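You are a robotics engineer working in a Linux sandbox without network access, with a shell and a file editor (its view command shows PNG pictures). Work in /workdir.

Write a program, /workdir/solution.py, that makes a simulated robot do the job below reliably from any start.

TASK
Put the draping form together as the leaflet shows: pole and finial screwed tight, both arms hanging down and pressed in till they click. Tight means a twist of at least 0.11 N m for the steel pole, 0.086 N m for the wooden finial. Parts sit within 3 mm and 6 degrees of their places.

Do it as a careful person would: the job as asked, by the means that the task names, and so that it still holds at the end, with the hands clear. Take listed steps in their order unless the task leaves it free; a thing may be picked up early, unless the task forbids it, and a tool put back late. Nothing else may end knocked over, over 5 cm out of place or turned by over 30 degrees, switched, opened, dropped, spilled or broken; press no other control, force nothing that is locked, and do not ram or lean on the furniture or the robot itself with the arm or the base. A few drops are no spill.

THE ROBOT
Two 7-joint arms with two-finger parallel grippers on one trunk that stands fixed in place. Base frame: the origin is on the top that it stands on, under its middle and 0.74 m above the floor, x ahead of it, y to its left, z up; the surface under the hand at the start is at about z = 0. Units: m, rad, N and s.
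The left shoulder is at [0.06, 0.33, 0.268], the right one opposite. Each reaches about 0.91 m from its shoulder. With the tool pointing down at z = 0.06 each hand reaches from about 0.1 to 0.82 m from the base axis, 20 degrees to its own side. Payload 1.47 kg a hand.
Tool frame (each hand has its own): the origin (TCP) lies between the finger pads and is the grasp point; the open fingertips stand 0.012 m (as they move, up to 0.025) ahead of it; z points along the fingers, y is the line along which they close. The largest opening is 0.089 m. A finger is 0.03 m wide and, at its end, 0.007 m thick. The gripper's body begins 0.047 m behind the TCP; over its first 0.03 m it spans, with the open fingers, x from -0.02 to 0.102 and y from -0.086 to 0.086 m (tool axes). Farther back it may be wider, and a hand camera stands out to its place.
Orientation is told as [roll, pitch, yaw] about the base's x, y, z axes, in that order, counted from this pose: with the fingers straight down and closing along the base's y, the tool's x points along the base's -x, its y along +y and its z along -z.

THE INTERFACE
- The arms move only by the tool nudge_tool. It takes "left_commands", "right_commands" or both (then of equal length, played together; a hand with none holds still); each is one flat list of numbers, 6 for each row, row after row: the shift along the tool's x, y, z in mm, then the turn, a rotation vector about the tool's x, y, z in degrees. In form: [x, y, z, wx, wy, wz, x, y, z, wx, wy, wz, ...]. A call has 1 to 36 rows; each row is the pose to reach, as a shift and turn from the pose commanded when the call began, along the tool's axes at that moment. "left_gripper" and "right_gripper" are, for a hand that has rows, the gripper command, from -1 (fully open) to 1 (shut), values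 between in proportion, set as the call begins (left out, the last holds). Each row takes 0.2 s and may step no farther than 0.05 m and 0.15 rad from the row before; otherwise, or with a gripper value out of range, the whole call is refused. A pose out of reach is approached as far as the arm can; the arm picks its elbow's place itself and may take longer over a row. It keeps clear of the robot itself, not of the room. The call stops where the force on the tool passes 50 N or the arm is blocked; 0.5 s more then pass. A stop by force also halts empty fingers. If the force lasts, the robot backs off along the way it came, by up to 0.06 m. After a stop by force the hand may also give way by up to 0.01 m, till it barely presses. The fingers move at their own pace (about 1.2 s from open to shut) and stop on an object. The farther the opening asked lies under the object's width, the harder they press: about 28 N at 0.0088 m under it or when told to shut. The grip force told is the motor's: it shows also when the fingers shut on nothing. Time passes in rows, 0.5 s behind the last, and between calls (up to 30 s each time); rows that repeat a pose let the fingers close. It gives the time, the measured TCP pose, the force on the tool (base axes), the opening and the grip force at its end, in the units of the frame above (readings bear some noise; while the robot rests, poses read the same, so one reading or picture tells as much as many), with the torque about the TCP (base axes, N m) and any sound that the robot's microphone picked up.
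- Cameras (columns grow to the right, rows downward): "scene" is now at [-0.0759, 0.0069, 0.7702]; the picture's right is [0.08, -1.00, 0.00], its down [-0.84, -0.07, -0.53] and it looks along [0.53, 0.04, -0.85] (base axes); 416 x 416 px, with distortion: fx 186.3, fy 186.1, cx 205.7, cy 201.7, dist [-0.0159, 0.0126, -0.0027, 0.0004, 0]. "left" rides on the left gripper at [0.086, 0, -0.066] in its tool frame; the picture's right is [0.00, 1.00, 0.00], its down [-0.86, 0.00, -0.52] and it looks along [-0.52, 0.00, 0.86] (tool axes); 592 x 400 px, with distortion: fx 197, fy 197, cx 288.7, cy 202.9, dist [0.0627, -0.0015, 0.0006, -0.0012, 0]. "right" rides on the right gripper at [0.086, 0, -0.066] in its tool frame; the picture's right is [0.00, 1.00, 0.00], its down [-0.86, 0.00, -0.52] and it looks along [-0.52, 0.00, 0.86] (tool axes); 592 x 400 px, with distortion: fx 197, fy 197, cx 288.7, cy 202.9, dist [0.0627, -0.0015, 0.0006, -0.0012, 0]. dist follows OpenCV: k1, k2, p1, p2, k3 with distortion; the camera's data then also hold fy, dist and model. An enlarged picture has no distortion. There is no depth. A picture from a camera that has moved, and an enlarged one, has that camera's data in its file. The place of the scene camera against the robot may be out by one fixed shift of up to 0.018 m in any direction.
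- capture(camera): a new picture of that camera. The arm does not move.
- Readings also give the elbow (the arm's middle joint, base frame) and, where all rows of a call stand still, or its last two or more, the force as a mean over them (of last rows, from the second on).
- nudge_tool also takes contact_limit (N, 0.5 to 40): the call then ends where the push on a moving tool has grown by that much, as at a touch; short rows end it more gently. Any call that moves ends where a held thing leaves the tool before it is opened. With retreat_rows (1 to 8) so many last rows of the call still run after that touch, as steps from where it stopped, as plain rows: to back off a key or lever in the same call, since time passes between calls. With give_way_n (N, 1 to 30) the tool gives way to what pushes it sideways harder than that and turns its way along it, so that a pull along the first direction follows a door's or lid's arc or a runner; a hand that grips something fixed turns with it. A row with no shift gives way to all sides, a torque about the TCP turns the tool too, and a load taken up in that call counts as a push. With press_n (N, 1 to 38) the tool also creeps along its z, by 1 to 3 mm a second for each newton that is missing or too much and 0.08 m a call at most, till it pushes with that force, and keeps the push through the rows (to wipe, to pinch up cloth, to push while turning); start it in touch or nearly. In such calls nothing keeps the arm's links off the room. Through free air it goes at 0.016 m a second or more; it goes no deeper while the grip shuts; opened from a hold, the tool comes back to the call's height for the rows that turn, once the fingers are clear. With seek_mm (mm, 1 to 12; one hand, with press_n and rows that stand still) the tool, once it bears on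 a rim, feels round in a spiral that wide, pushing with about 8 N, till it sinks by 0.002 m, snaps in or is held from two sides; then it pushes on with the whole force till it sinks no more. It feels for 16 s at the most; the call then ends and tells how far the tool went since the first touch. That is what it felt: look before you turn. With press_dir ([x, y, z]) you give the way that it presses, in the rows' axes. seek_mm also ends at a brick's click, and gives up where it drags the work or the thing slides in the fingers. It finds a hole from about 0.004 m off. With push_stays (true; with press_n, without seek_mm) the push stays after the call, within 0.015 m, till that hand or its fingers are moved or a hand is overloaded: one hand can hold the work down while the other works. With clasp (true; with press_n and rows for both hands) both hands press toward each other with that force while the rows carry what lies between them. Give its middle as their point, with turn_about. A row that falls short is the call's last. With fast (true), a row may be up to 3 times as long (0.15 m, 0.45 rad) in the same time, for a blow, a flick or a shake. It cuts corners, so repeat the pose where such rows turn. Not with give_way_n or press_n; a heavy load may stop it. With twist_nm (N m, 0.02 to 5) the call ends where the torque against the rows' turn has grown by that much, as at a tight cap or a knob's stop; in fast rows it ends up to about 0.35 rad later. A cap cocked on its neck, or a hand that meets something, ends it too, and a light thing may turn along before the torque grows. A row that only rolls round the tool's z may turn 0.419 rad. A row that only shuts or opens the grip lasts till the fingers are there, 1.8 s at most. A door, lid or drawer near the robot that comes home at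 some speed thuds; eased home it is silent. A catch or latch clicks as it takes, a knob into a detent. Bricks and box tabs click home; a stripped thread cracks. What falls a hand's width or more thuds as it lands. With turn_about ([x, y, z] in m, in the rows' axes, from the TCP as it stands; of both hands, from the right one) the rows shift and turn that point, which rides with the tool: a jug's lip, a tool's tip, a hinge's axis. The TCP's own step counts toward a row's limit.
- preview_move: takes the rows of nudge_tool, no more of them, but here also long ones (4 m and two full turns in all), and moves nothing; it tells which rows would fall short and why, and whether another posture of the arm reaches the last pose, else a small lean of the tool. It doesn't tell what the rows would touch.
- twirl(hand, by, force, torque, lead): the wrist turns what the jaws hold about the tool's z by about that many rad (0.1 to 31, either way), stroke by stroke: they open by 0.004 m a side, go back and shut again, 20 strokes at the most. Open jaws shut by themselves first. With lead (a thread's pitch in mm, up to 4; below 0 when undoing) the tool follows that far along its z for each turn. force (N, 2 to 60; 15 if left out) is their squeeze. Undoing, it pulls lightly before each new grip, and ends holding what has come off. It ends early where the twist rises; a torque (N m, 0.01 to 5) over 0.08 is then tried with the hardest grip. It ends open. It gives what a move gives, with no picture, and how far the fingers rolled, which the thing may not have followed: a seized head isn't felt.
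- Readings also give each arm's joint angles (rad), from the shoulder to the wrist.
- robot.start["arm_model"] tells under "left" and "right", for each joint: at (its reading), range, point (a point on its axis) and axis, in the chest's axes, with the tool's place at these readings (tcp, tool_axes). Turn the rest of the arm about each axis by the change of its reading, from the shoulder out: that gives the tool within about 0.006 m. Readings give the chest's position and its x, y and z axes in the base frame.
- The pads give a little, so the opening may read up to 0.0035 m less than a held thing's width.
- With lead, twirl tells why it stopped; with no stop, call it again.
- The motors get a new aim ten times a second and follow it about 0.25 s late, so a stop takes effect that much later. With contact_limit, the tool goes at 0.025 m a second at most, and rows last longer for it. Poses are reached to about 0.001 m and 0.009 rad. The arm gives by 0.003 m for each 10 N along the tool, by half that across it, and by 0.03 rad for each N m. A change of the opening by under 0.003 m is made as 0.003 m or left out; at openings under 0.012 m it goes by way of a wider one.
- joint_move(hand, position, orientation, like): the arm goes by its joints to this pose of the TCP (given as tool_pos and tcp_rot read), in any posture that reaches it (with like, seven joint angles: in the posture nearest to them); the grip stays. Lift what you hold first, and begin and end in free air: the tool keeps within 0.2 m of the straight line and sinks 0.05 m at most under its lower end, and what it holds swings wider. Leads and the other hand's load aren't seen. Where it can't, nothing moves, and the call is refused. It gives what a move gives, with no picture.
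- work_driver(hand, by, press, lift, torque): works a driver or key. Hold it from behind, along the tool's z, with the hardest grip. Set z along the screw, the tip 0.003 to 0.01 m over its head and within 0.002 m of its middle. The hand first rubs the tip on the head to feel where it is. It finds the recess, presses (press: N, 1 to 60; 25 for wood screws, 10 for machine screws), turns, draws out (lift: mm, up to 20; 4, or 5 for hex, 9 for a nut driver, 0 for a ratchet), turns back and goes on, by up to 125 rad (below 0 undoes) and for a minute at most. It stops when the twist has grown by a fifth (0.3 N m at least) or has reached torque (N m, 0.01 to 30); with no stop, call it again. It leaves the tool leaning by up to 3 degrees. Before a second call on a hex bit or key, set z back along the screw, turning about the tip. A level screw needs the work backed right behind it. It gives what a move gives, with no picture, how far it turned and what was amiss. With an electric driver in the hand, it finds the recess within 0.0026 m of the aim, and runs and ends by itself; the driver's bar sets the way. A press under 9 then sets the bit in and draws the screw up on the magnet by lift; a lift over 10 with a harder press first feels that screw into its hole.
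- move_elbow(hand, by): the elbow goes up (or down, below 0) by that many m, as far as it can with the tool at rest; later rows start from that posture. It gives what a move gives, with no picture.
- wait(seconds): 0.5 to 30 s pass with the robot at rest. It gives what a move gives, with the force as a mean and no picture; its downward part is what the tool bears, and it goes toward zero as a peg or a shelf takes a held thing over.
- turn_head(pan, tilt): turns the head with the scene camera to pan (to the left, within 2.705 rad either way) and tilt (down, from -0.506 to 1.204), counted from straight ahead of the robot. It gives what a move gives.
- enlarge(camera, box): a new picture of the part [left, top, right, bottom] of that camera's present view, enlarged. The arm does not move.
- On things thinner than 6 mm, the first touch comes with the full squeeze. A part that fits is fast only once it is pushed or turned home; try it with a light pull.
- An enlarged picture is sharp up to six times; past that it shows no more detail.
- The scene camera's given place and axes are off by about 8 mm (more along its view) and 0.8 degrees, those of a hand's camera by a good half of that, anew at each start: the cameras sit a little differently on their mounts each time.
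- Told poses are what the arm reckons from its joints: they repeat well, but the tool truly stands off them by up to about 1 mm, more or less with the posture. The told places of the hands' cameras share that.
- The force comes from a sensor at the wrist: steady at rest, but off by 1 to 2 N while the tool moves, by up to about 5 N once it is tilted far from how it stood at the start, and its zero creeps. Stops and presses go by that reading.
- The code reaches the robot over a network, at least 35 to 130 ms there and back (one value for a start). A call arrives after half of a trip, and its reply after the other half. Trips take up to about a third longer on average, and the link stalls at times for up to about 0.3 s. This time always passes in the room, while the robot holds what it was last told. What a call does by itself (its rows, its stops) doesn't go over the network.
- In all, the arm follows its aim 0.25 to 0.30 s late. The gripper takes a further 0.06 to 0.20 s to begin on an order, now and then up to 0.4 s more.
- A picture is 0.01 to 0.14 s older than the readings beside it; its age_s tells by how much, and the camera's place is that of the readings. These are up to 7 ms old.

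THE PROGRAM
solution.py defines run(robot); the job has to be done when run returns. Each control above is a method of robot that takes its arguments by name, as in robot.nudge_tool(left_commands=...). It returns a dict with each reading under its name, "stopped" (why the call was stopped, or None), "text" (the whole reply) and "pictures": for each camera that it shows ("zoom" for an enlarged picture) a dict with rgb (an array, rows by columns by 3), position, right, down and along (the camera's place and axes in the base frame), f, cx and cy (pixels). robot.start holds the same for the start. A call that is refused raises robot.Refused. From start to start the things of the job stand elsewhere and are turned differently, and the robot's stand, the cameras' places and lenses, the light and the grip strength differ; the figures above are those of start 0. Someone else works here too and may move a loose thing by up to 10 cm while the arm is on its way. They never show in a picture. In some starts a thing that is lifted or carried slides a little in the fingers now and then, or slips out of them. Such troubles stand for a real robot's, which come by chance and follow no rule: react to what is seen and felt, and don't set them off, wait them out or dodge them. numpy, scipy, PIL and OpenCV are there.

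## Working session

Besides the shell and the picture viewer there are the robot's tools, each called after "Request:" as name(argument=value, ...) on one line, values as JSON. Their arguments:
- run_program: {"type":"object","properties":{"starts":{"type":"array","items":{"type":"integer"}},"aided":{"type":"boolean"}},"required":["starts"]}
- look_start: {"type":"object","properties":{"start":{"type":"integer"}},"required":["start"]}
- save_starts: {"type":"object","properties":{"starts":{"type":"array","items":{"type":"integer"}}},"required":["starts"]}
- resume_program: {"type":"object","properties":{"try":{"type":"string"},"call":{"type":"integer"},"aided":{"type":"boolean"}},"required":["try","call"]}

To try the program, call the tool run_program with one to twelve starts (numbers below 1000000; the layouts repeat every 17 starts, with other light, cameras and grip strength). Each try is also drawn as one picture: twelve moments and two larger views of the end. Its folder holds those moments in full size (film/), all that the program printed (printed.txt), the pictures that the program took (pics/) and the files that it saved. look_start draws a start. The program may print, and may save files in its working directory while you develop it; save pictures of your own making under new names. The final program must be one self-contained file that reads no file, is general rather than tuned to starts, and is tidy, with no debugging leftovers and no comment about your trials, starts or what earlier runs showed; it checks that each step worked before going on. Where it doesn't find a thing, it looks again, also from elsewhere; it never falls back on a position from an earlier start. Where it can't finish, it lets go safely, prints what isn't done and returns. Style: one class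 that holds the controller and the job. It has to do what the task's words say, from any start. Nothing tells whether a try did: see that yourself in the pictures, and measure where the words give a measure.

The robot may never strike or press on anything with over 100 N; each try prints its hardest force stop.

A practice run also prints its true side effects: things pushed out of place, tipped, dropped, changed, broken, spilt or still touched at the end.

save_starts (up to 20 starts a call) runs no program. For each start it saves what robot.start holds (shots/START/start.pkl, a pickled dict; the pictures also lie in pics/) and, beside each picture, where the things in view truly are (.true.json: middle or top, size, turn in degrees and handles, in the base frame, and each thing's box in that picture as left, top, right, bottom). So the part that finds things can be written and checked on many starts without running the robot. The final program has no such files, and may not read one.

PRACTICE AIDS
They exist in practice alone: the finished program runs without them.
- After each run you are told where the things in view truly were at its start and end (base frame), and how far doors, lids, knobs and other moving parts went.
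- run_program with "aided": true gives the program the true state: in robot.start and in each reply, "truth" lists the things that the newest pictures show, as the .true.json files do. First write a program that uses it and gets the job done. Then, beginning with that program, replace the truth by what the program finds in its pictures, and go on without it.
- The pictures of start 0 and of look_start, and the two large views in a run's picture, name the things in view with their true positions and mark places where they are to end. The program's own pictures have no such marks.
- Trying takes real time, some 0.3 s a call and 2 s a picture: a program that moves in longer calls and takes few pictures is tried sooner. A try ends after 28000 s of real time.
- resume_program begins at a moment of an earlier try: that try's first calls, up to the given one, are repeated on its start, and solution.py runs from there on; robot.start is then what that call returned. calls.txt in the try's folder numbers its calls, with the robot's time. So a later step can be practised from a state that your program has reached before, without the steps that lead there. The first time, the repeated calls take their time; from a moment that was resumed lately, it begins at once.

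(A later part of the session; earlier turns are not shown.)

```bash
cd /workdir; sed -n 1500,1900p solution.py
```

```text
                                           opening=grip.width + PLAY, load=None, **changes)
        return (np.concatenate([tracks] + [move @ tracks[:, -1:] for move in grip.moves], axis=1),
                situations + situations[-1:] * len(grip.moves))

    def lift(self, name):
        """How far a thing has to be lifted to come free; a cage that has fallen round the pole has to clear its tip."""
        return 0.25 if name == 'cage' and np.linalg.norm((self.things[name] - self.things['foot'])[:2, 3]) < 0.065 else 0.075

    def pick_options(self, name, grips, **changes):
        """The hands and grips that can take a thing, each with its cost, the cheapest first."""
        options = [(grip.penalty + self.rate(hand, *self.pick_plan(hand, name, grip, other=None, **changes))[1].min(), hand, grip)
                   for hand in HANDS for grip in grips]
        return sorted((option for option in options if np.isfinite(option[0])), key=lambda option: option[0])

    def seat(self, name):
        """Where a part of the stack belongs."""
        base, height, _ = SEATS[name]
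        return self.things[base] @ shift(0, 0, height)

    def seat_plan(self, hand, name, hold, turns=AROUND, **changes):
        """Tracks that lower a part, held at the pose hold in the tool frame, onto its seat."""
        tools = [self.seat(name) @ turn(Z * angle) @ inverse(hold) for angle in turns]
        top = SEATS[name][2] + (0.09 if name == 'cage' else 0.035)
        return self.descents(hand, tools, top, self.form, load=(name, hold), things={name: None}, **changes)

    def choose_grip(self, name, grips, onward):
        """The hand and the grip that can best take a thing and go on by the plan that onward makes for them, or None."""
        best, choice = np.inf, None
        for cost, hand, grip in self.pick_options(name, grips)[:24]:
            if cost < best - 0.5:
                cost += self.rate(hand, *onward(hand, inverse(grip.tools[0]), opening=grip.width + PLAY, other=None))[1].min()
                if cost < best:
                    best, choice = cost, (hand, grip)
        return choice

    def bed(self, name, height=None):
        """A pose for grips that goes with a loose thing, but does not roll or spin with it where that makes no difference."""
        pose = self.things[name] @ LIMB if name.startswith('arm') else self.things[name]
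        if height is None and abs(pose[2, 2]) > 0.9:
            return shift(pose[:3, 3]) if name == 'torso' else pose
        height = height or (TIPPING[name][0] if name in TIPPING else -0.075)
        return shift(place(pose, height * Z)) @ turn(Z * bearing(pose[:3, 2]))

    def straddle(self, hand, name, grip):
        """Puts the open fingers round a thing, after a last look at it."""
        self.set_opening(hand, grip.width + PLAY)
        index = self.approach(hand, *self.pick_plan(hand, name, grip))
        if index is None:
            raise Setback(f'the {name} is out of reach')
        views, grasp = [], inverse(self.bed(name)) @ self.things[name] @ grip.tools[index]
        for height in (0.075, 0.035):
            self.glide(hand, shift(0, 0, height) @ self.bed(name) @ grasp, rest=1)
            views.append(self.zoom(hand, place(self.things[name], self.kind(name).points), 0.014))
            if not self.refit(name, views):
                raise Setback(f'the {name} is not where it was')
        goal = self.bed(name) @ grasp
        self.glide(hand, shift(0, 0, 0.03) @ goal)
        self.glide(hand, goal, step=0.005, rest=1, contact_limit=5)
        if self.tool(hand)[2, 3] > goal[2, 3] + 0.002:
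            self.shunned[hand].append(self.joints(hand))
            raise Setback(f'the fingers were held up on their way to the {name}')
        self.steer(hand, (0, 0, 0), goal[:3, 3], 0.8 * MM)

    def clasp(self, hand, name, pose, width, excess=0.0055):
        """Shuts the fingers on a thing of about this width, which then is the hand's load."""
        self.set_opening(hand, 0)
        if not -0.0055 < self.opening(hand) - width < excess:
            raise Setback(f'the fingers did not close on the {name} as they should')
        self.held[hand], self.girths[hand] = (name, inverse(self.tool(hand)) @ pose), self.opening(hand)

    def take(self, hand, name, grip):
        lift = self.lift(name)
        self.straddle(hand, name, grip)
        self.clasp(hand, name, self.things[name], grip.width)
        self.things[name] = None
        self.slide(hand, lift * Z, step=0.01, rest=1)
        self.look_at_load(hand)

    def refit(self, name, views):
        """Corrects a thing's pose by close pictures; tells whether they show it there."""
        spread = {'finial': (5, 5, 1, 3, 3, 8), 'pole': (5, 5, 1, 0, 0, 2)}.get(
            name, (5, 5, .2, 0, 0, 4 * (self.kind(name).period > 0)))
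        pose = self.things[name]
        guess = self.polish(views, self.loose_guess(name, pose) if name.startswith('arm') else self.guess(name, pose, spread))
        if guess.worst > 0.42:
            self.things[name] = guess.pose
        return guess.worst > 0.42

    def load_pose(self, hand):
        return self.tool(hand) @ self.held[hand][1]

    def load_guess(self, hand, hold=None):
        """A guess for a load; it is free in the ways in which it can shift between the pads."""
        name, hold = self.held[hand][0], self.held[hand][1] if hold is None else hold
        if name.startswith('arm'):
            along = place(inverse(hold @ LIMB), (0, 0, .012))[2]
            return self.guess(name, hold, (1.5, 1, 1.5, 1.5, 1.5, 5), hand=hand, pivot=hold @ LIMB @ shift(0, 0, along))
        if name == 'finial':
            return self.guess(name, hold, (1.5, .5, 1.5, 5, 2, 0), hand=hand, pivot=frame(place(hold, .023 * Z), hold[:3, 2], Y))
        return self.guess(name, hold, (2, .7, 2, .5, 2, .5), hand=hand, pivot=shift(0, 0, .012))

    def slips(self, hand, slides, swings):
        """Guesses for a load that has slid down by these ways and swung between the pads by these angles."""
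        name, hold = self.held[hand]
        pivot, down = self.load_guess(hand).pivot, unit(-self.tool(hand)[2, :3] * (1, 0, 1))
        axis, swivels = Y @ pivot[:3, :3], (0, -12, 12) if name == 'finial' else [0]
        return [self.load_guess(hand, shift(down * slide) @ pivot @ turn(axis * swing * DEG) @ turn(X * swivel * DEG)
                                @ inverse(pivot) @ hold) for slide in slides for swing in swings for swivel in swivels]

    def look_at_load(self, hand):
        """Measures how the load sits in the fingers; it may have slid or swung between them."""
        name, hold = self.held[hand]
        kind = self.kind(name)
        load = self.best_fit([self.zoom(hand, place(self.load_pose(hand), kind.points), 0.014)], self.slips(hand, (0, .004), [0]))
        if load.score < (0.8 if name == 'finial' else 0.6):
            wide = self.zoom(hand, place(self.load_pose(hand), kind.points), 0.014 + 0.5 * kind.radius)
            rival = self.best_fit([wide], self.slips(hand, (0, .008), range(-48, 49, 8 if kind.radius > 0.04 else 16)))
            self.fit([self.zoom(hand, place(self.tool(hand) @ rival.pose, kind.points), 0.014)], [rival])
            load = rival if rival.score > load.score + 0.08 else load
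        if load.score < 0.3:
            raise Setback(f'the {name} cannot be seen in the fingers')
        self.held[hand] = name, load.pose

    def form_guess(self, spread):
        """All that is put together so far, as one thing to be fitted."""
        return self.joint_guess({name: self.things[name] for name in self.form}, spread)

    def move_form(self, foot):
        change = foot @ inverse(self.things['foot'])
        self.things.update({name: change @ self.things[name] for name in self.form})

    def form_points(self):
        return np.concatenate([place(self.things[name], self.kind(name).points) for name in self.form])

    def look_at_form(self, hand):
        form = self.form_guess((4, 4, .2, 0, 0, 0))
        self.fit([self.zoom(hand, self.form_points())], [form], (30, 20, 14, 8, 4, 2.5))
        if form.score < 0.4:
            raise Setback('the form is not where it was')
        self.move_form(form.pose)

    def line_up(self, hand, views):
        """Measures the load and what it goes on in the same pictures."""
        name, hold = self.held[hand]
        on_torso = 'torso' in self.form
        load = self.load_guess(hand)
        base = self.upper_guess((1, 1, .5, 1, 1, 3)) if on_torso else self.form_guess((1.5, 1.5, .3, 0, 0, 0))
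        self.fit(views[:1], [base], (30, 20, 14, 8))
        self.fit(views, [load, base], (20, 14, 8, 4, 2.5))
        if min(base.score, load.score) < 0.3:
            raise Setback(f'the {name} cannot be lined up with the form')
        self.held[hand] = name, load.pose
        (self.move_upper if on_torso else self.move_form)(base.pose)

    def gap(self, hand):
        """How high the load is over its seat."""
        return self.load_pose(hand)[2, 3] - self.seat(self.held[hand][0])[2, 3]

    def mouth(self, hand):
        """The point of the load that meets the pole or the stud first, in the load's own frame."""
        return Z * (0.062 if self.held[hand][0] == 'cage' else 0)

    def upright(self, hand, spot):
        """The tool's pose that has the load standing upright at a spot."""
        return frame(spot, Z, self.load_pose(hand)[:3, 1]) @ inverse(self.held[hand][1])

    def hover(self, hand, height, aside=np.zeros(3)):
        """Brings the load upright over its seat, at this height."""
        name, hold = self.held[hand]
        target = place(self.seat(name), height * Z) + aside
        self.glide(hand, self.upright(hand, target), step=0.01, rest=1)
        self.steer(hand, place(hold, self.mouth(hand)), target + self.mouth(hand))

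    def lower(self, hand, height, aside):
        """Lowers the load along its seat's axis to this height over the seat; tells whether it was held up."""
        name, mouth = self.held[hand][0], self.mouth(hand)
        way = place(self.seat(name), mouth + height * Z) + aside - place(self.load_pose(hand), mouth)
        way[:2] *= 0.7
        stopped = self.slide(hand, way, step=0.003, rest=2, contact_limit=7)['stopped']
        return bool(stopped) or self.gap(hand) > height + 0.0015

    def feel_down(self, hand, low, play):
        """Lowers the load to within the play of a height. It eases away from what presses on it sideways,
        and where it is held up it tries a little to each side."""
        unloaded, aside, centre, misses = self.force(hand), np.zeros(3), np.zeros(3), 0
        phase, deepest = self.random.uniform(0, 2 * np.pi), self.gap(hand)
        for _ in range(30):
            height = max(self.gap(hand) - 0.02, low)
            held_up = self.lower(hand, height, aside)
            push = (self.force(hand) - unloaded) * (1, 1, 0)
            if self.gap(hand) < low + play and (held_up or height == low):
                return
            if self.gap(hand) < deepest - 0.004:
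                deepest, centre, misses = self.gap(hand), aside, 0
            if np.linalg.norm(push) > 1.5:
                aside = aside + unit(push) * (0.3 + 0.15 * np.linalg.norm(push)) * MM
            elif held_up and misses < 6:
                aside, misses = centre + 2.2 * MM * heading(phase + AROUND[[0, 12, 4, 16, 8, 20]][misses]), misses + 1
                self.slide(hand, 2 * MM * Z)
                self.hover(hand, self.gap(hand), aside)
            elif held_up:
                break
        raise Setback(f'the {self.held[hand][0]} did not go down on to its seat')

    def let_go(self, hand, rise):
        name = self.held[hand][0]
        self.things[name], self.held[hand] = self.load_pose(hand), None
        self.set_opening(hand, self.opening(hand) + PLAY + 0.002)
        self.slide(hand, rise * Z, rest=1)

    def resting(self, name, pose, spot):
        """The thing turned as in this pose, lying on the table with its middle over a spot."""
        kind = self.kind(name)
        return shift(*(spot[:2] - place(pose, kind.middle)[:2]), -place(pose, kind.points)[:, 2].min()) @ pose

    def fallen(self, name, pose):
        """Where to look first for a thing that was lost at this pose."""
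        kind = self.kind(name)
        rest = max(kind.rests, key=lambda rest: rest[2, :3] @ pose[2, :3])
        return self.resting(name, turn(Z * (bearing(pose[:3, 0]) - bearing(rest[:3, 0]))) @ rest, place(pose, kind.middle))

    def free_spots(self, name, start, count=6):
        """Places on the table with much room round them, also once the form stands; the nearer to the start the better."""
        spots = np.array([(x, y, 0.02) for x in np.arange(.18, .62, .03) for y in np.arange(-.42, .43, .03)])
        scenery = self.scenery({name: None, 'outline': self.things['foot']})
        tall = self.distances(spots + 0.12 * Z, scenery)[:, scenery.names != 'table'].min(axis=1)
        low = self.distances(spots, scenery)[:, scenery.names != 'table'].min(axis=1)
        bases = np.min([np.linalg.norm((spots - arm.points[0])[:, :2], axis=1) for arm in self.arms.values()], axis=0)
        ways = np.linalg.norm((spots - start)[:, :2], axis=1)
        merit = np.minimum(low, 0.12) + np.minimum(tall, 0.16) + np.minimum(bases, 0.3) - 0.1 * ways
        merit -= 0.5 * np.maximum(np.linalg.norm(spots - self.things['foot'][:3, 3], axis=1) - 0.27, 0)
        merit[(low < 0.045) | (ways < 0.06) | ~self.on_table(spots, 0.14)] = -np.inf
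        chosen = []
        while len(chosen) < count and np.isfinite(merit.max()):
            chosen.append(spots[merit.argmax()])
            merit[np.linalg.norm(spots - chosen[-1], axis=1) < 0.09] = -np.inf
        return chosen

    @staticmethod
    def above_table(tool, width):
        """Whether the corners of the pads stay off the table."""
        corners = [(x, y * (width / 2 + 0.007), fingertip_reach(width)) for x in (-.015, .015) for y in (-1, 1)]
        return place(tool, corners)[:, 2].min() > 1.4 * MM

    def landing_plan(self, hand, name, hold, rests, spots, **changes):
        """Tracks that set a load down on one of the spots, in one of the attitudes of rests."""
        if not self.kind(name).period:
            hold = frame(hold[:3, 3], hold[:3, 2], Y)
        rests = [rest for rest in rests if self.above_table(self.resting(name, rest, Z) @ inverse(hold), changes['opening'])]
        tools = [self.resting(name, turn(Z * angle) @ rest, spot) @ inverse(hold)
                 for rest in rests for spot in spots for angle in AROUND[::2]]
        tracks, situations = self.descents(hand, tools, 0.06, [], load=(name, hold), things={name: None}, **changes)
        return tracks.reshape(-1, len(situations), 4, 4), situations

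    def put_down(self, hand, rests):
        """Sets the load down on a free spot, in one of the attitudes of rests; the more upright the better."""
        name, hold = self.held[hand]
        tracks, situations = self.landing_plan(hand, name, hold, rests, self.free_spots(name, self.load_pose(hand)[:3, 3]),
                                               opening=self.opening(hand) + PLAY)
        index = self.approach(hand, tracks, situations, 4 * np.arccos(np.clip(tracks[:, -1, 2] @ hold[:, 2], -1, 1)))
        if index is None:
            raise Setback(f'no place was found for the {name}')
        self.glide(hand, shift(0, 0, 0.02) @ tracks[index][-1], rest=1)
        self.land(hand)

    def land(self, hand):
        """Lowers a load that hangs just over the table till it rests, and lets it go."""
        name = self.held[hand][0]
        kind = self.kind(name)
        self.look_at_load(hand)
        if self.load_pose(hand)[2, 2] > 0.9:
            self.glide(hand, self.upright(hand, self.load_pose(hand)[:3, 3]), rest=1)
        self.slide(hand, -Z * (place(self.load_pose(hand), kind.points)[:, 2].min() + 0.5 * MM),
                   step=0.003, rest=1, contact_limit=4)
        self.let_go(hand, 0.06)
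        if not self.refit(name, [self.zoom(hand, place(self.things[name], kind.points), 0.014)]):
            self.inspect(name)

    def relocate(self, name, grips, rests):
        """Moves a thing to a free spot, into one of the attitudes of rests; tells whether any of the grips allowed that."""
        spots = self.free_spots(name, self.things[name][:3, 3])
        lying = self.resting(name, self.things[name], Z)
        choice = self.choose_grip(name, [grip for grip in grips if self.above_table(lying @ grip.tools[0], grip.width)],
                                  lambda hand, hold, **changes: self.landing_plan(hand, name, hold, rests, spots, **changes))
        if choice is not None:
            self.take(choice[0], name, choice[1])
            self.put_down(choice[0], rests)
        return choice is not None

    def side_grips(self, name, leans, change=0, where=None, moves=()):
        """Grips across a part that lies on its side, for a hand that then tips it up by the change, in degrees."""
        pose, (height, width, depth) = self.things[name], where or TIPPING[name]
        ends_low = abs(change - angle_between(pose[:3, 2], Z) / DEG) > 15
        grips = []
        for lean in leans:
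            aside = np.clip((abs(lean) - abs(lean - change) * ends_low) / 50, -1, 1) * 0.006
            penalty = abs(lean - change / 2 * (name == 'finial')) / 30
            grips += [grip(0, width, depth, side * (lean + 1e-3), offset, [np.pi * (side < 0)],
                           penalty + 150 * abs(offset - aside), at=inverse(pose) @ self.bed(name, height), moves=moves)
                      for side in (1, -1) for offset in (aside, -0.01, 0.01)]
        return grips

    def way_out(self, name, length):
        """The shift of this length that best takes a part into the open; a round one on its side has to roll."""
        pose = self.things[name]
        axis = (pose @ LIMB if name.startswith('arm') else pose)[:3, 2]
        angles = AROUND if abs(axis[2]) > 0.9 or name == 'torso' else bearing(axis) + AROUND[[6, 18]]
        ways = length * np.array([heading(angle) for angle in angles])
        points = place(pose, self.kind(name).samples) + (ways[:, None] * np.array([.25, .5, 1])[:, None])[:, :, None]
        rooms = np.min([self.distances(points, self.scenery({name: None}))[..., :-1].min(axis=-1)]
                       + [np.linalg.norm((points - arm.points[0])[..., :2], axis=-1) / 2 - 0.05 for arm in self.arms.values()], axis=0)
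        return ways[np.log(np.clip(rooms + 0.015, 0.001, 0.14)).sum(axis=(1, 2)).argmax()]

    def rake_out(self, name):
        """Straddles a part above its middle, clear of what lies beside it, and rakes it across the table into the open."""
        way = self.way_out(name, 0.07 if name == 'torso' else 0.04)
        straddling = (.095, .077, -.008) if name == 'torso' else (*TIPPING[name][:2], -.0035)
        for _, hand, grip in self.pick_options(name, self.side_grips(name, [0], where=straddling, moves=[shift(way)]))[:1]:
            self.straddle(hand, name, grip)
            self.slide(hand, way, step=0.005, rest=3, contact_limit=10 if name == 'torso' else 5)
            self.slide(hand, 0.075 * Z, rest=1)
            self.things[name] = shift(0.8 * way) @ self.things[name]
            self.inspect(name)
            return True
        return self.draw_out(name)

    def draw_out(self, name):
        """Sets the shut fingertips on a low part that they cannot get round, and draws it some way into the open."""
        points, way = place(self.things[name], self.kind(name).points), self.way_out(name, 0.028)
        middle = self.bed(name)[:3, 3] if name.startswith('arm') else place(self.things[name], self.kind(name).middle)
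        tools = grip(0.008, 0, 0, turns=bearing(way) + AROUND[::12], at=shift(middle)).tools
        for hand in sorted(HANDS, key=lambda hand: np.linalg.norm(self.arms[hand].points[0] - middle)):
            if points[:, 2].max() < 0.045 and self.held[hand] is None:
                self.set_opening(hand, 0)
                index = self.approach(hand, *self.descents(hand, tools, 0.08, [name, *THINGS]))
                if index is not None:
                    self.glide(hand, shift(0, 0, 0.03) @ tools[index], rest=1)
                    self.slide(hand, -0.039 * Z, step=0.003, contact_limit=3)
                    self.slide(hand, way, step=0.002, press_n=5)
                    self.slide(hand, 0.075 * Z, rest=1)
                    self.things[name] = shift(0.6 * way) @ self.things[name]
                    self.inspect(name)
                    return True
        return False

    def raise_torso(self):
        """Takes the lying torso by its neck and swings it up, its base resting on the table; tells whether that could be done."""
        lying, grips = self.things['torso'], []
        hinge = unit(np.cross(lying[:3, 2], Z)) * angle_between(lying[:3, 2], Z)
        for end in (0.04, 0.12, 0.2):
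            poses = [self.resting('torso', turn(share * hinge) @ lying, place(lying, Z * (0.13 + share * (end - 0.13))))
                     for share in np.linspace(0, 1, 9)[1:]]
            moves = [pose @ inverse(lying) for pose in poses + [shift(0, 0, 0.015) @ poses[-1]]]
            grips += self.side_grips('torso', range(15, 80, 15), 90, moves=moves)
        for _, hand, grip in self.pick_options('torso', grips)[:1]:
            self.straddle(hand, 'torso', grip)
            self.clasp(hand, 'torso', self.things['torso'], grip.width)
            self.things['torso'], start = None, self.aims[hand]
            for move in grip.moves:
                self.glide(hand, move @ start, step=0.01)
            self.rest(hand)
            self.land(hand)
            return True
        return False

    def turn_over(self, name):
        """Picks up a disc that lies upside down and passes it to the other hand, which sets it down the right way up."""
        picking, taking = TURNOVERS[name]
        for _, giver, _ in self.pick_options(name, [picking])[:1]:
            self.take(giver, name, picking)
            hold = self.held[giver][1]
            self.held[giver] = name, frame(hold[:3, 3], hold[:3, 2], Y)
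            self.hand_over(giver, taking)
            self.put_down(OTHER[giver], tipped(0))

    def stand_up(self, name):
        """Tips a part that lies on its side upright, in as many regrasps as that takes; tells whether it stands."""
        tilts = [angle_between(rest[:3, 2], Z) / DEG for rest in self.kind(name).rests]
        for _ in range(6):
            tilt = angle_between(self.things[name][:3, 2], Z) / DEG
            if tilt < 15 or name not in TIPPING:
                break
            if name == 'torso':
                if not (self.raise_torso() or self.rake_out(name)):
                    break
                continue
            if tilt > 165 and name in TURNOVERS:
                self.turn_over(name)
                continue
            goal, now = max(other for other in tilts if other < tilt - 15), min(tilts, key=lambda other: abs(other - tilt))
            if not (self.relocate(name, self.side_grips(name, range(0, 61, 10), tilt - goal), tipped(goal, -goal)[:1 + (goal > 0)])
                    or self.relocate(name, self.side_grips(name, range(-45, 46, 15)), tipped(now, -now))
                    or self.rake_out(name)):
                break
        return self.things[name][2, 2] > 0.96

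    # ---- The stack ----

    def grips(self, name):
        return self.arm_grips(name) if name.startswith('arm') else GRIPS[name]
```

```bash
cd /workdir; sed -n 1900,2260p solution.py
```

```text
    def awkward(self, name):
        """Whether a part could hardly be taken as it lies, once all before it are put together."""
        if name == 'finial' and self.things[name][2, 2] < 0.96:
            return True
        later = {**dict.fromkeys(ORDER[:ORDER.index(name)]), 'outline': self.things['foot']}
        return not any(cost < 5 for cost, _, _ in self.pick_options(name, self.grips(name), things=later)[:1])

    def make_room(self):
        """While the form is still low, stands the finial up and moves the parts that would later be out of reach."""
        for name in ('finial', 'plate', 'arm 1', 'arm 2'):
            if self.holder(name):
                self.put_down(self.holder(name), self.any_rest(name))
            if self.things[name] is not None and self.awkward(name):
                self.inspect(name)
                if name == 'finial':
                    self.stand_up(name)
                if (name.startswith('arm') or self.things[name][2, 2] > 0.96) and self.awkward(name):
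                    self.bring_near(name)

    def bring_near(self, name):
        grips = self.grips(name) + (self.arm_grips(name, (-.045, -.03, -.015, -.135)) if name.startswith('arm') else [])
        if not self.relocate(name, grips, [shift(-self.things[name][:3, 3]) @ self.things[name]]):
            self.draw_out(name)

    def any_rest(self, name):
        """All attitudes in which a load may be set down."""
        rests = list(self.kind(name).rests)
        if name.startswith('arm'):
            return [turn(X * angle) @ rests[0] for angle in AROUND[::2]]
        return rests + [inverse(rest) for rest in rests[1:]] if name in TIPPING and name != 'torso' else rests[:1]

    def on_seat(self, name):
        """Whether a part of the stack sits in its place, or on its thread, although it is not counted so yet."""
        error = inverse(self.seat(name)) @ self.things[name]
        return (np.linalg.norm(error[:2, 3]) < 0.006 and error[2, 2] > 0.98
                and -0.004 < error[2, 3] < (SEATS[name][2] if name in THREADS else 0.004))

    def fetch(self, name):
        """Takes a part of the stack, unless a hand has it already, and carries it over its seat; gives the hand.

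        A part that is found on its thread is only taken hold of. For another one found in its place there is no hand."""
        hand = self.holder(name)
        if hand is not None and self.load_pose(hand)[2, 2] < 0.9:
            self.put_down(hand, self.any_rest(name))
            hand = None
        if hand is None:
            self.inspect(name)
            if self.on_seat(name) and name not in THREADS:
                return None
            if not self.stand_up(name):
                raise Setback(f'the {name} could not be stood up')
            choice = self.choose_grip(name, GRIPS[name], lambda hand, hold, **changes: self.seat_plan(
                hand, name, hold, AROUND[::2], **changes))
            if choice is None:
                self.bring_near(name)
                raise Setback(f'the {name} was out of reach')
            hand, grip = choice
            if self.on_seat(name):
                self.straddle(hand, name, grip)
                self.clasp(hand, name, self.things[name], grip.width)
                self.things[name] = None
                return hand
            self.take(hand, name, grip)
        if self.approach(hand, *self.seat_plan(hand, name, self.held[hand][1])) is None:
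            raise Setback(f'the {name} cannot be brought to its seat')
        self.rest(hand)
        self.look_at_load(hand)
        return hand

    def thread_on(self, hand, play):
        """Lines the load up with its seat and lowers it; it has to come within this play of the seat."""
        name = self.held[hand][0]
        entry = SEATS[name][2]
        for height in (self.gap(hand), entry + 0.008):
            self.hover(hand, height)
            tip = place(self.seat(name), entry * Z + self.mouth(hand))
            base = place(self.things['torso'], PARTS['torso'].points) if 'torso' in self.form else self.form_points()
            self.line_up(hand, [self.zoom(hand, base), self.zoom(hand, [tip, self.load_pose(hand)[:3, 3]], 0.03)])
        self.hover(hand, entry + 0.004)
        if name == 'ring':
            self.feel_down(hand, POLE_SHOULDER + 0.008, 0.002)
            self.line_up(hand, [self.zoom(hand, self.form_points())])
            self.hover(hand, POLE_SHOULDER + 0.004)
        self.feel_down(hand, -0.002, play + 0.002)

    def settle(self, name):
        """Counts a part as being on its seat."""
        self.things[name] = frame(self.seat(name)[:3, 3], self.seat(name)[:3, 2], self.things[name][:3, 1])
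        self.form.append(name)

    def stack(self, name):
        hand = self.fetch(name)
        if hand is not None:
            self.thread_on(hand, 0.006)
            self.let_go(hand, SEATS[name][2] + 0.03 if name in ('ring', 'cage') else 0.07)
        self.settle(name)

    def true_up(self, hand):
        """Catches the thread of a load that sits askew in the fingers, and takes it anew along its axis."""
        name, hold = self.held[hand]
        if angle_between(hold[:3, 2], -Z) < 2 * DEG and abs(hold[0, 3]) < 0.002:
            return
        axis = shift(self.load_pose(hand)[:3, 3])
        for _ in range(4):
            self.glide(hand, axis @ turn(-Z * 0.2) @ inverse(axis) @ self.aims[hand])
        pose = frame(self.load_pose(hand)[:3, 3], Z, self.tool(hand)[:3, 1])
        grasp = pose @ GRIPS[name][0].tools[0]
        self.set_opening(hand, GRIPS[name][0].width + PLAY)
        self.glide(hand, grasp, step=0.005, rest=1)
        self.steer(hand, (0, 0, 0), grasp[:3, 3])
        self.held[hand] = name, inverse(self.tool(hand)) @ pose

    def stroke(self, hand, pitch):
        """Turns what is between the fingers a quarter turn along its thread, backward if the pitch is below zero.

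        Longer strokes would swing the elbow about. Gives the way along the thread, and whether the twist rose."""
        arm, sense = self.arms[hand], np.sign(pitch)
        wound = sense * self.joints(hand)[6] * np.sign(arm.axes[6] @ arm.tool[:3, 2])
        if wound > 0.8:
            self.glide(hand, self.aims[hand] @ turn(-Z * sense * (wound - 0.4)))
        begun = self.aims[hand]
        reply = self.call('twirl', hand=hand, by=1.6 * sense, force=60, torque=0.07 if pitch > 0 else 0.4, lead=pitch)
        self.aims[hand] = self.tool(hand)
        if self.opening(hand) < 0.005:
            raise Setback('there is nothing to turn between the fingers')
        advance = abs(reply['fingers rolled']) * pitch * MM / (2 * np.pi)
        self.glide(hand, shift(-advance * Z) @ begun)
        return advance, bool(reply['stopped'])

    def screw_down(self, hand, pitch):
        """Lets the load stand on its thread and turns it down till it is snug; where it jams early, it is turned back."""
        self.true_up(hand)
        name = self.held[hand][0]
        least = min(0.8 * THREADS[name], self.gap(hand) - 0.0025)
        self.things[name], self.held[hand] = self.load_pose(hand), None
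        self.dropped.add(name)
        way = jams = 0
        while way < THREADS[name] + 3 * pitch * MM and jams < 6:
            advance, snug = self.stroke(hand, pitch)
            way, jams = way + advance, jams + snug
            if snug and way >= least:
                return self.settle(name)
            if snug and jams % 2 == 0:
                way += sum(self.stroke(hand, -pitch)[0] for _ in range(3))
        raise Setback(f'the {name} did not take its thread')

    def screw_pole(self):
        if 'pole' not in self.form:
            hand = self.fetch('pole')
            if self.gap(hand) > SEATS['pole'][2]:
                self.thread_on(hand, 0.007)
            self.screw_down(hand, 1.25)
            self.set_opening(hand, 0.032)
            self.slide(hand, 0.07 * Z, rest=1)
            self.look_at_form(hand)

    def tighten_pole(self):
        """Takes the pole by its collar and swings the hand round it till the twist is well over what is asked."""
        axis = shift(self.things['pole'][:3, 3])
        swings = [axis @ turn(-Z * angle) @ inverse(axis) for angle in (0, 0.3, 0.6)]
        grasps = np.concatenate([self.things['pole'] @ grip.tools for grip in GRIPS['collar']])
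        away = [unit(grasp[:3, 2] * (-1, -1, 0)) * 0.05 + 0.04 * Z for grasp in grasps]
        tracks = [[shift(back) @ grasp, shift(back / 3) @ grasp] + [swing @ grasp for swing in swings]
                  + [swings[-1] @ shift(back) @ grasp] for grasp, back in zip(grasps, away)]

        def situations(hand, **changes):
            return [self.situation(hand, .047, **changes)] + [self.situation(hand, .047, touching=self.form, **changes)] * 5

        hand = min(HANDS, key=lambda hand: self.rate(hand, tracks, situations(hand, other=None))[1].min())
        self.set_opening(hand, 0.047)
        index = self.approach(hand, tracks, situations(hand))
        if index is None:
            raise Setback('the collar of the pole is out of reach')
        self.glide(hand, tracks[index][1], rest=1)
        before = self.things['foot']
        self.look_at_form(hand)
        axis = shift(self.things['pole'][:3, 3])
        grasp = self.things['foot'] @ inverse(before) @ grasps[index]
        self.glide(hand, grasp, step=0.005, rest=1, contact_limit=6)
        self.steer(hand, (0, 0, 0), grasp[:3, 3])
        twists, unloaded = [0.0, 0.0], self.twist_about(hand, axis[:3, 3])
        self.set_opening(hand, 0)
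        while len(twists) < 17 and min(twists[-2:]) < 0.15:
            self.glide(hand, axis @ turn(-Z * 0.04) @ inverse(axis) @ self.aims[hand], rest=1)
            twists.append(self.twist_about(hand, axis[:3, 3]) - unloaded)
        self.set_opening(hand, 0.047)
        self.slide(hand, unit(self.tool(hand)[:3, 2] * (-1, -1, 0)) * 0.05 + 0.04 * Z)
        if sorted(twists)[-2] < 0.135:
            raise Setback('the pole did not get tight')

    def twist_about(self, hand, point):
        """The torque on the tool about an upright axis through a point."""
        return (self.now[hand + '_torque'] + np.cross(self.tool(hand)[:3, 3] - point, self.force(hand)))[2]

    def hold_plan(self, hand, grips, **changes):
        """Tracks that bring the fingers straight on to the torso, and their situations."""
        torso = changes.get('things', self.things)['torso']
        tools = np.concatenate([torso @ grip.tools for grip in grips])
        opening = (grips[0].width + PLAY) * (grips[0].width > 0)
        close = self.situation(hand, opening, None, self.form, **changes)
        return (np.array([[tool @ shift(0, 0, -back) for back in (0.075, 0.035, 0)] for tool in tools]),
                [self.situation(hand, opening, None, **changes), close, close])

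    @staticmethod
    def penalties(grips):
        return np.concatenate([np.full(len(grip.tools), grip.penalty) for grip in grips])

    def spun(self, angle):
        """Where the torso and all that it carries would be after a spin about the pole."""
        change = self.things['torso'] @ turn(Z * angle) @ inverse(self.things['torso'])
        return {name: change @ self.things[name] for name in self.form[self.form.index('torso'):]}

    def upper_guess(self, spread, angle=0.0):
        """The torso and all that it carries, as one thing to be fitted; it rocks and spins on the tip of the pole."""
        upper = self.joint_guess(self.spun(angle), spread)
        upper.pivot = shift(place(upper.pose, SEATS['torso'][2] * Z))
        return upper

    def move_upper(self, torso):
        change = torso @ inverse(self.things['torso'])
        self.things.update({name: change @ pose for name, pose in self.spun(0).items()})

    def look_at_torso(self, hand):
        """Finds how the torso stands and how far it has spun on the pole."""
        view = self.zoom(hand, place(self.things['torso'], PARTS['torso'].points), 0.015)
        upper = self.best_fit([view], [self.upper_guess((1.5, 1.5, .5, 1.2, 1.2, 6), angle * DEG)
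                                       for angle in sorted(range(-84, 90, 12), key=abs)], (30, 20, 14, 8, 4, 2.5))
        if upper.score < 0.35:
            raise Setback('the torso is not where it was')
        self.move_upper(upper.pose)

    def hold_torso(self, hand):
        """Takes the torso by the neck, with the jaws closing along the line of the shoulders."""
        grips = GRIPS['neck']
        self.set_opening(hand, grips[0].width + PLAY)
        tracks, situations = self.hold_plan(hand, grips)
        index = self.go_to_best(hand, tracks, situations, self.penalties(grips))
        if index is None:
            raise Setback('the torso cannot be held')
        grasp = inverse(self.things['torso']) @ tracks[index][-1]
        self.glide(hand, tracks[index][0], rest=1)
        self.look_at_torso(hand)
        goal = self.things['torso'] @ grasp
        if angle_between(goal[:3, 1], tracks[index][-1][:3, 1]) > 15 * DEG:
            raise Setback('the torso has spun')
        self.glide(hand, goal @ shift(0, 0, -0.04))
        self.glide(hand, goal, step=0.005, rest=1, contact_limit=4)
        self.steer(hand, (0, 0, 0), goal[:3, 3])
        self.set_opening(hand, 0)

    def bar_shoulder(self, hand, drop):
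        """Puts the shut fingers in the way of the torso's shoulder, so that it cannot spin on the pole
        when the other hand, having come down by the drop, turns the finial."""
        self.set_opening(hand, 0)
        tracks, situations = self.hold_plan(hand, GRIPS['stop'], other=self.swept_balls(OTHER[hand], drop))
        index = self.go_to_best(hand, tracks, situations)
        if index is None:
            raise Setback('the torso cannot be kept from spinning')
        self.glide(hand, tracks[index][1])
        self.glide(hand, tracks[index][2], step=0.005, contact_limit=3)

    def release_torso(self, hand):
        self.set_opening(hand, self.opening(hand) + PLAY)
        self.glide(hand, self.aims[hand] @ shift(0, 0, -0.075))

    def swept_balls(self, hand, drop):
        """The balls of an arm whose hand spins about its axis, this far below where it is."""
        balls = self.hand_balls(0.036)[0]
        balls = np.vstack([np.c_[place(shift(0, 0, drop) @ turn(Z * angle), balls[:, :3]), balls[:, 3]] for angle in AROUND[::2]])
        return self.standing_balls(hand, balls=balls)

    def reach_finial(self, angle):
        """Puts the open fingers of a hand round the finial on the torso, with room to turn by an angle; gives the hand."""
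        tools = self.things['finial'] @ GRIPS['finial'][0].tools
        tracks = np.array([[shift(0, 0, .05) @ tool] + [tool @ turn(-Z * angle * share) for share in np.linspace(0, 1, 6)]
                           + [shift(0, 0, .05) @ tool @ turn(-Z * angle)] for tool in tools])

        def situations(hand, **changes):
            close = self.situation(hand, .049, None, self.form, **changes)
            return [self.situation(hand, .049, None, **changes)] + [close] * 7

        hand = min((hand for hand in HANDS if self.held[hand] is None),
                   key=lambda hand: self.rate(hand, tracks, situations(hand, other=None))[1].min())
        self.set_opening(hand, .049)
        index = self.approach(hand, tracks, situations(hand))
        if index is None:
            raise Setback('the finial is out of reach')
        before = self.things['finial']
        self.glide(hand, tracks[index][0], rest=1)
        self.look_at_torso(hand)
        grasp = shift((self.things['finial'] - before)[:3, 3]) @ tracks[index][1]
        self.glide(hand, grasp, step=0.005, rest=1, contact_limit=4)
        self.steer(hand, (0, 0, 0), grasp[:3, 3])
        return hand

    def leave_finial(self, hand):
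        self.set_opening(hand, 0.049)
        self.slide(hand, 0.05 * Z, rest=1)
        self.look_at_torso(hand)

    def screw_finial(self):
        if 'finial' in self.form:
            hand = self.reach_finial(-1.6)
            self.bar_shoulder(OTHER[hand], 0)
            any(self.stroke(hand, 1.0)[1] for _ in range(8))
        else:
            hand = self.fetch('finial')
            self.bar_shoulder(OTHER[hand], self.gap(hand))
            if self.gap(hand) > SEATS['finial'][2]:
                self.look_at_load(hand)
                self.thread_on(hand, 0.007)
            self.screw_down(hand, 1.0)
        twist = self.tighten_finial(hand)
        self.leave_finial(hand)
        self.back_off(OTHER[hand])
        if twist < 0.115:
            raise Setback('the finial did not get tight')

    def tighten_finial(self, hand):
        """Turns the snug finial on in small steps till the twist is well over what is asked; gives the twist."""
        twists, unloaded = [0.0, 0.0], self.rest(hand)[hand + '_torque'][2]
        self.set_opening(hand, 0)
        while len(twists) < 24 and min(twists[-2:]) < 0.135:
            self.glide(hand, self.aims[hand] @ turn(Z * 0.04), rest=1)
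            twists.append(self.now[hand + '_torque'][2] - unloaded)
        return sorted(twists)[-2]

    # ---- The arms ----

    def arm_grips(self, name, places=(-.075, -.06, -.095, -.115)):
        """Ways to pick a lying arm up from above, at these places along it."""
        limb = self.things[name] @ LIMB
        return [grip(0, .027 + .055 * along, .008, tilt, .003 * bool(tilt), [0, np.pi], abs(along + .075) * 30 + abs(tilt) / 20,
                     at=inverse(self.things[name]) @ shift(place(limb, (0, 0, along))) @ turn(Z * bearing(limb[:3, 2])))
                for along in places for tilt in (0, 20, -20)]

    def press_plan(self, hand, socket, hold, **changes):
        """The track that brings an arm, held at the pose hold in the tool frame, into a socket, and its situations."""
        seat = changes.get('things', self.things)['torso'] @ socket
        close = self.situation(hand, .048, ('arm', hold), self.form, **changes)
        return (np.array([[seat @ shift(0, 0, -back) @ inverse(hold) for back in (0.07, 0.03, 0)]]),
                [self.situation(hand, .048, ('arm', hold), **changes), close, close])

    def plan_spin(self, presser, socket, holds, limit=np.inf):
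        """The cost, the torso's spin and the index of the hold with which a hand can best press an arm in."""
        options, best = [], (limit, None, None)
        for angle in AROUND - np.pi:
            for index, (hold, penalty) in enumerate(holds):
                cost, balls = self.track_balls(presser, *self.press_plan(
                    presser, socket, hold, things=self.spun(angle), other=None), tries=8)
                options.append((cost + penalty + 0.7 * (abs(angle) > 0.01), angle, index, balls))
        for cost, angle, index, balls in sorted(options, key=lambda option: option[0])[:20]:
            if cost < best[0]:
                plan = self.hold_plan(OTHER[presser], GRIPS['neck'], things=self.spun(angle), other=balls)
                cost += (self.rate(OTHER[presser], *plan)[1] + self.penalties(GRIPS['neck'])).min()
                best = (cost, angle, index) if cost < best[0] else best
        return best

    def plan_pressing(self, name, socket):
        """Chooses the hand that fetches an arm and then steadies the torso, the grips, and the torso's spin."""
```

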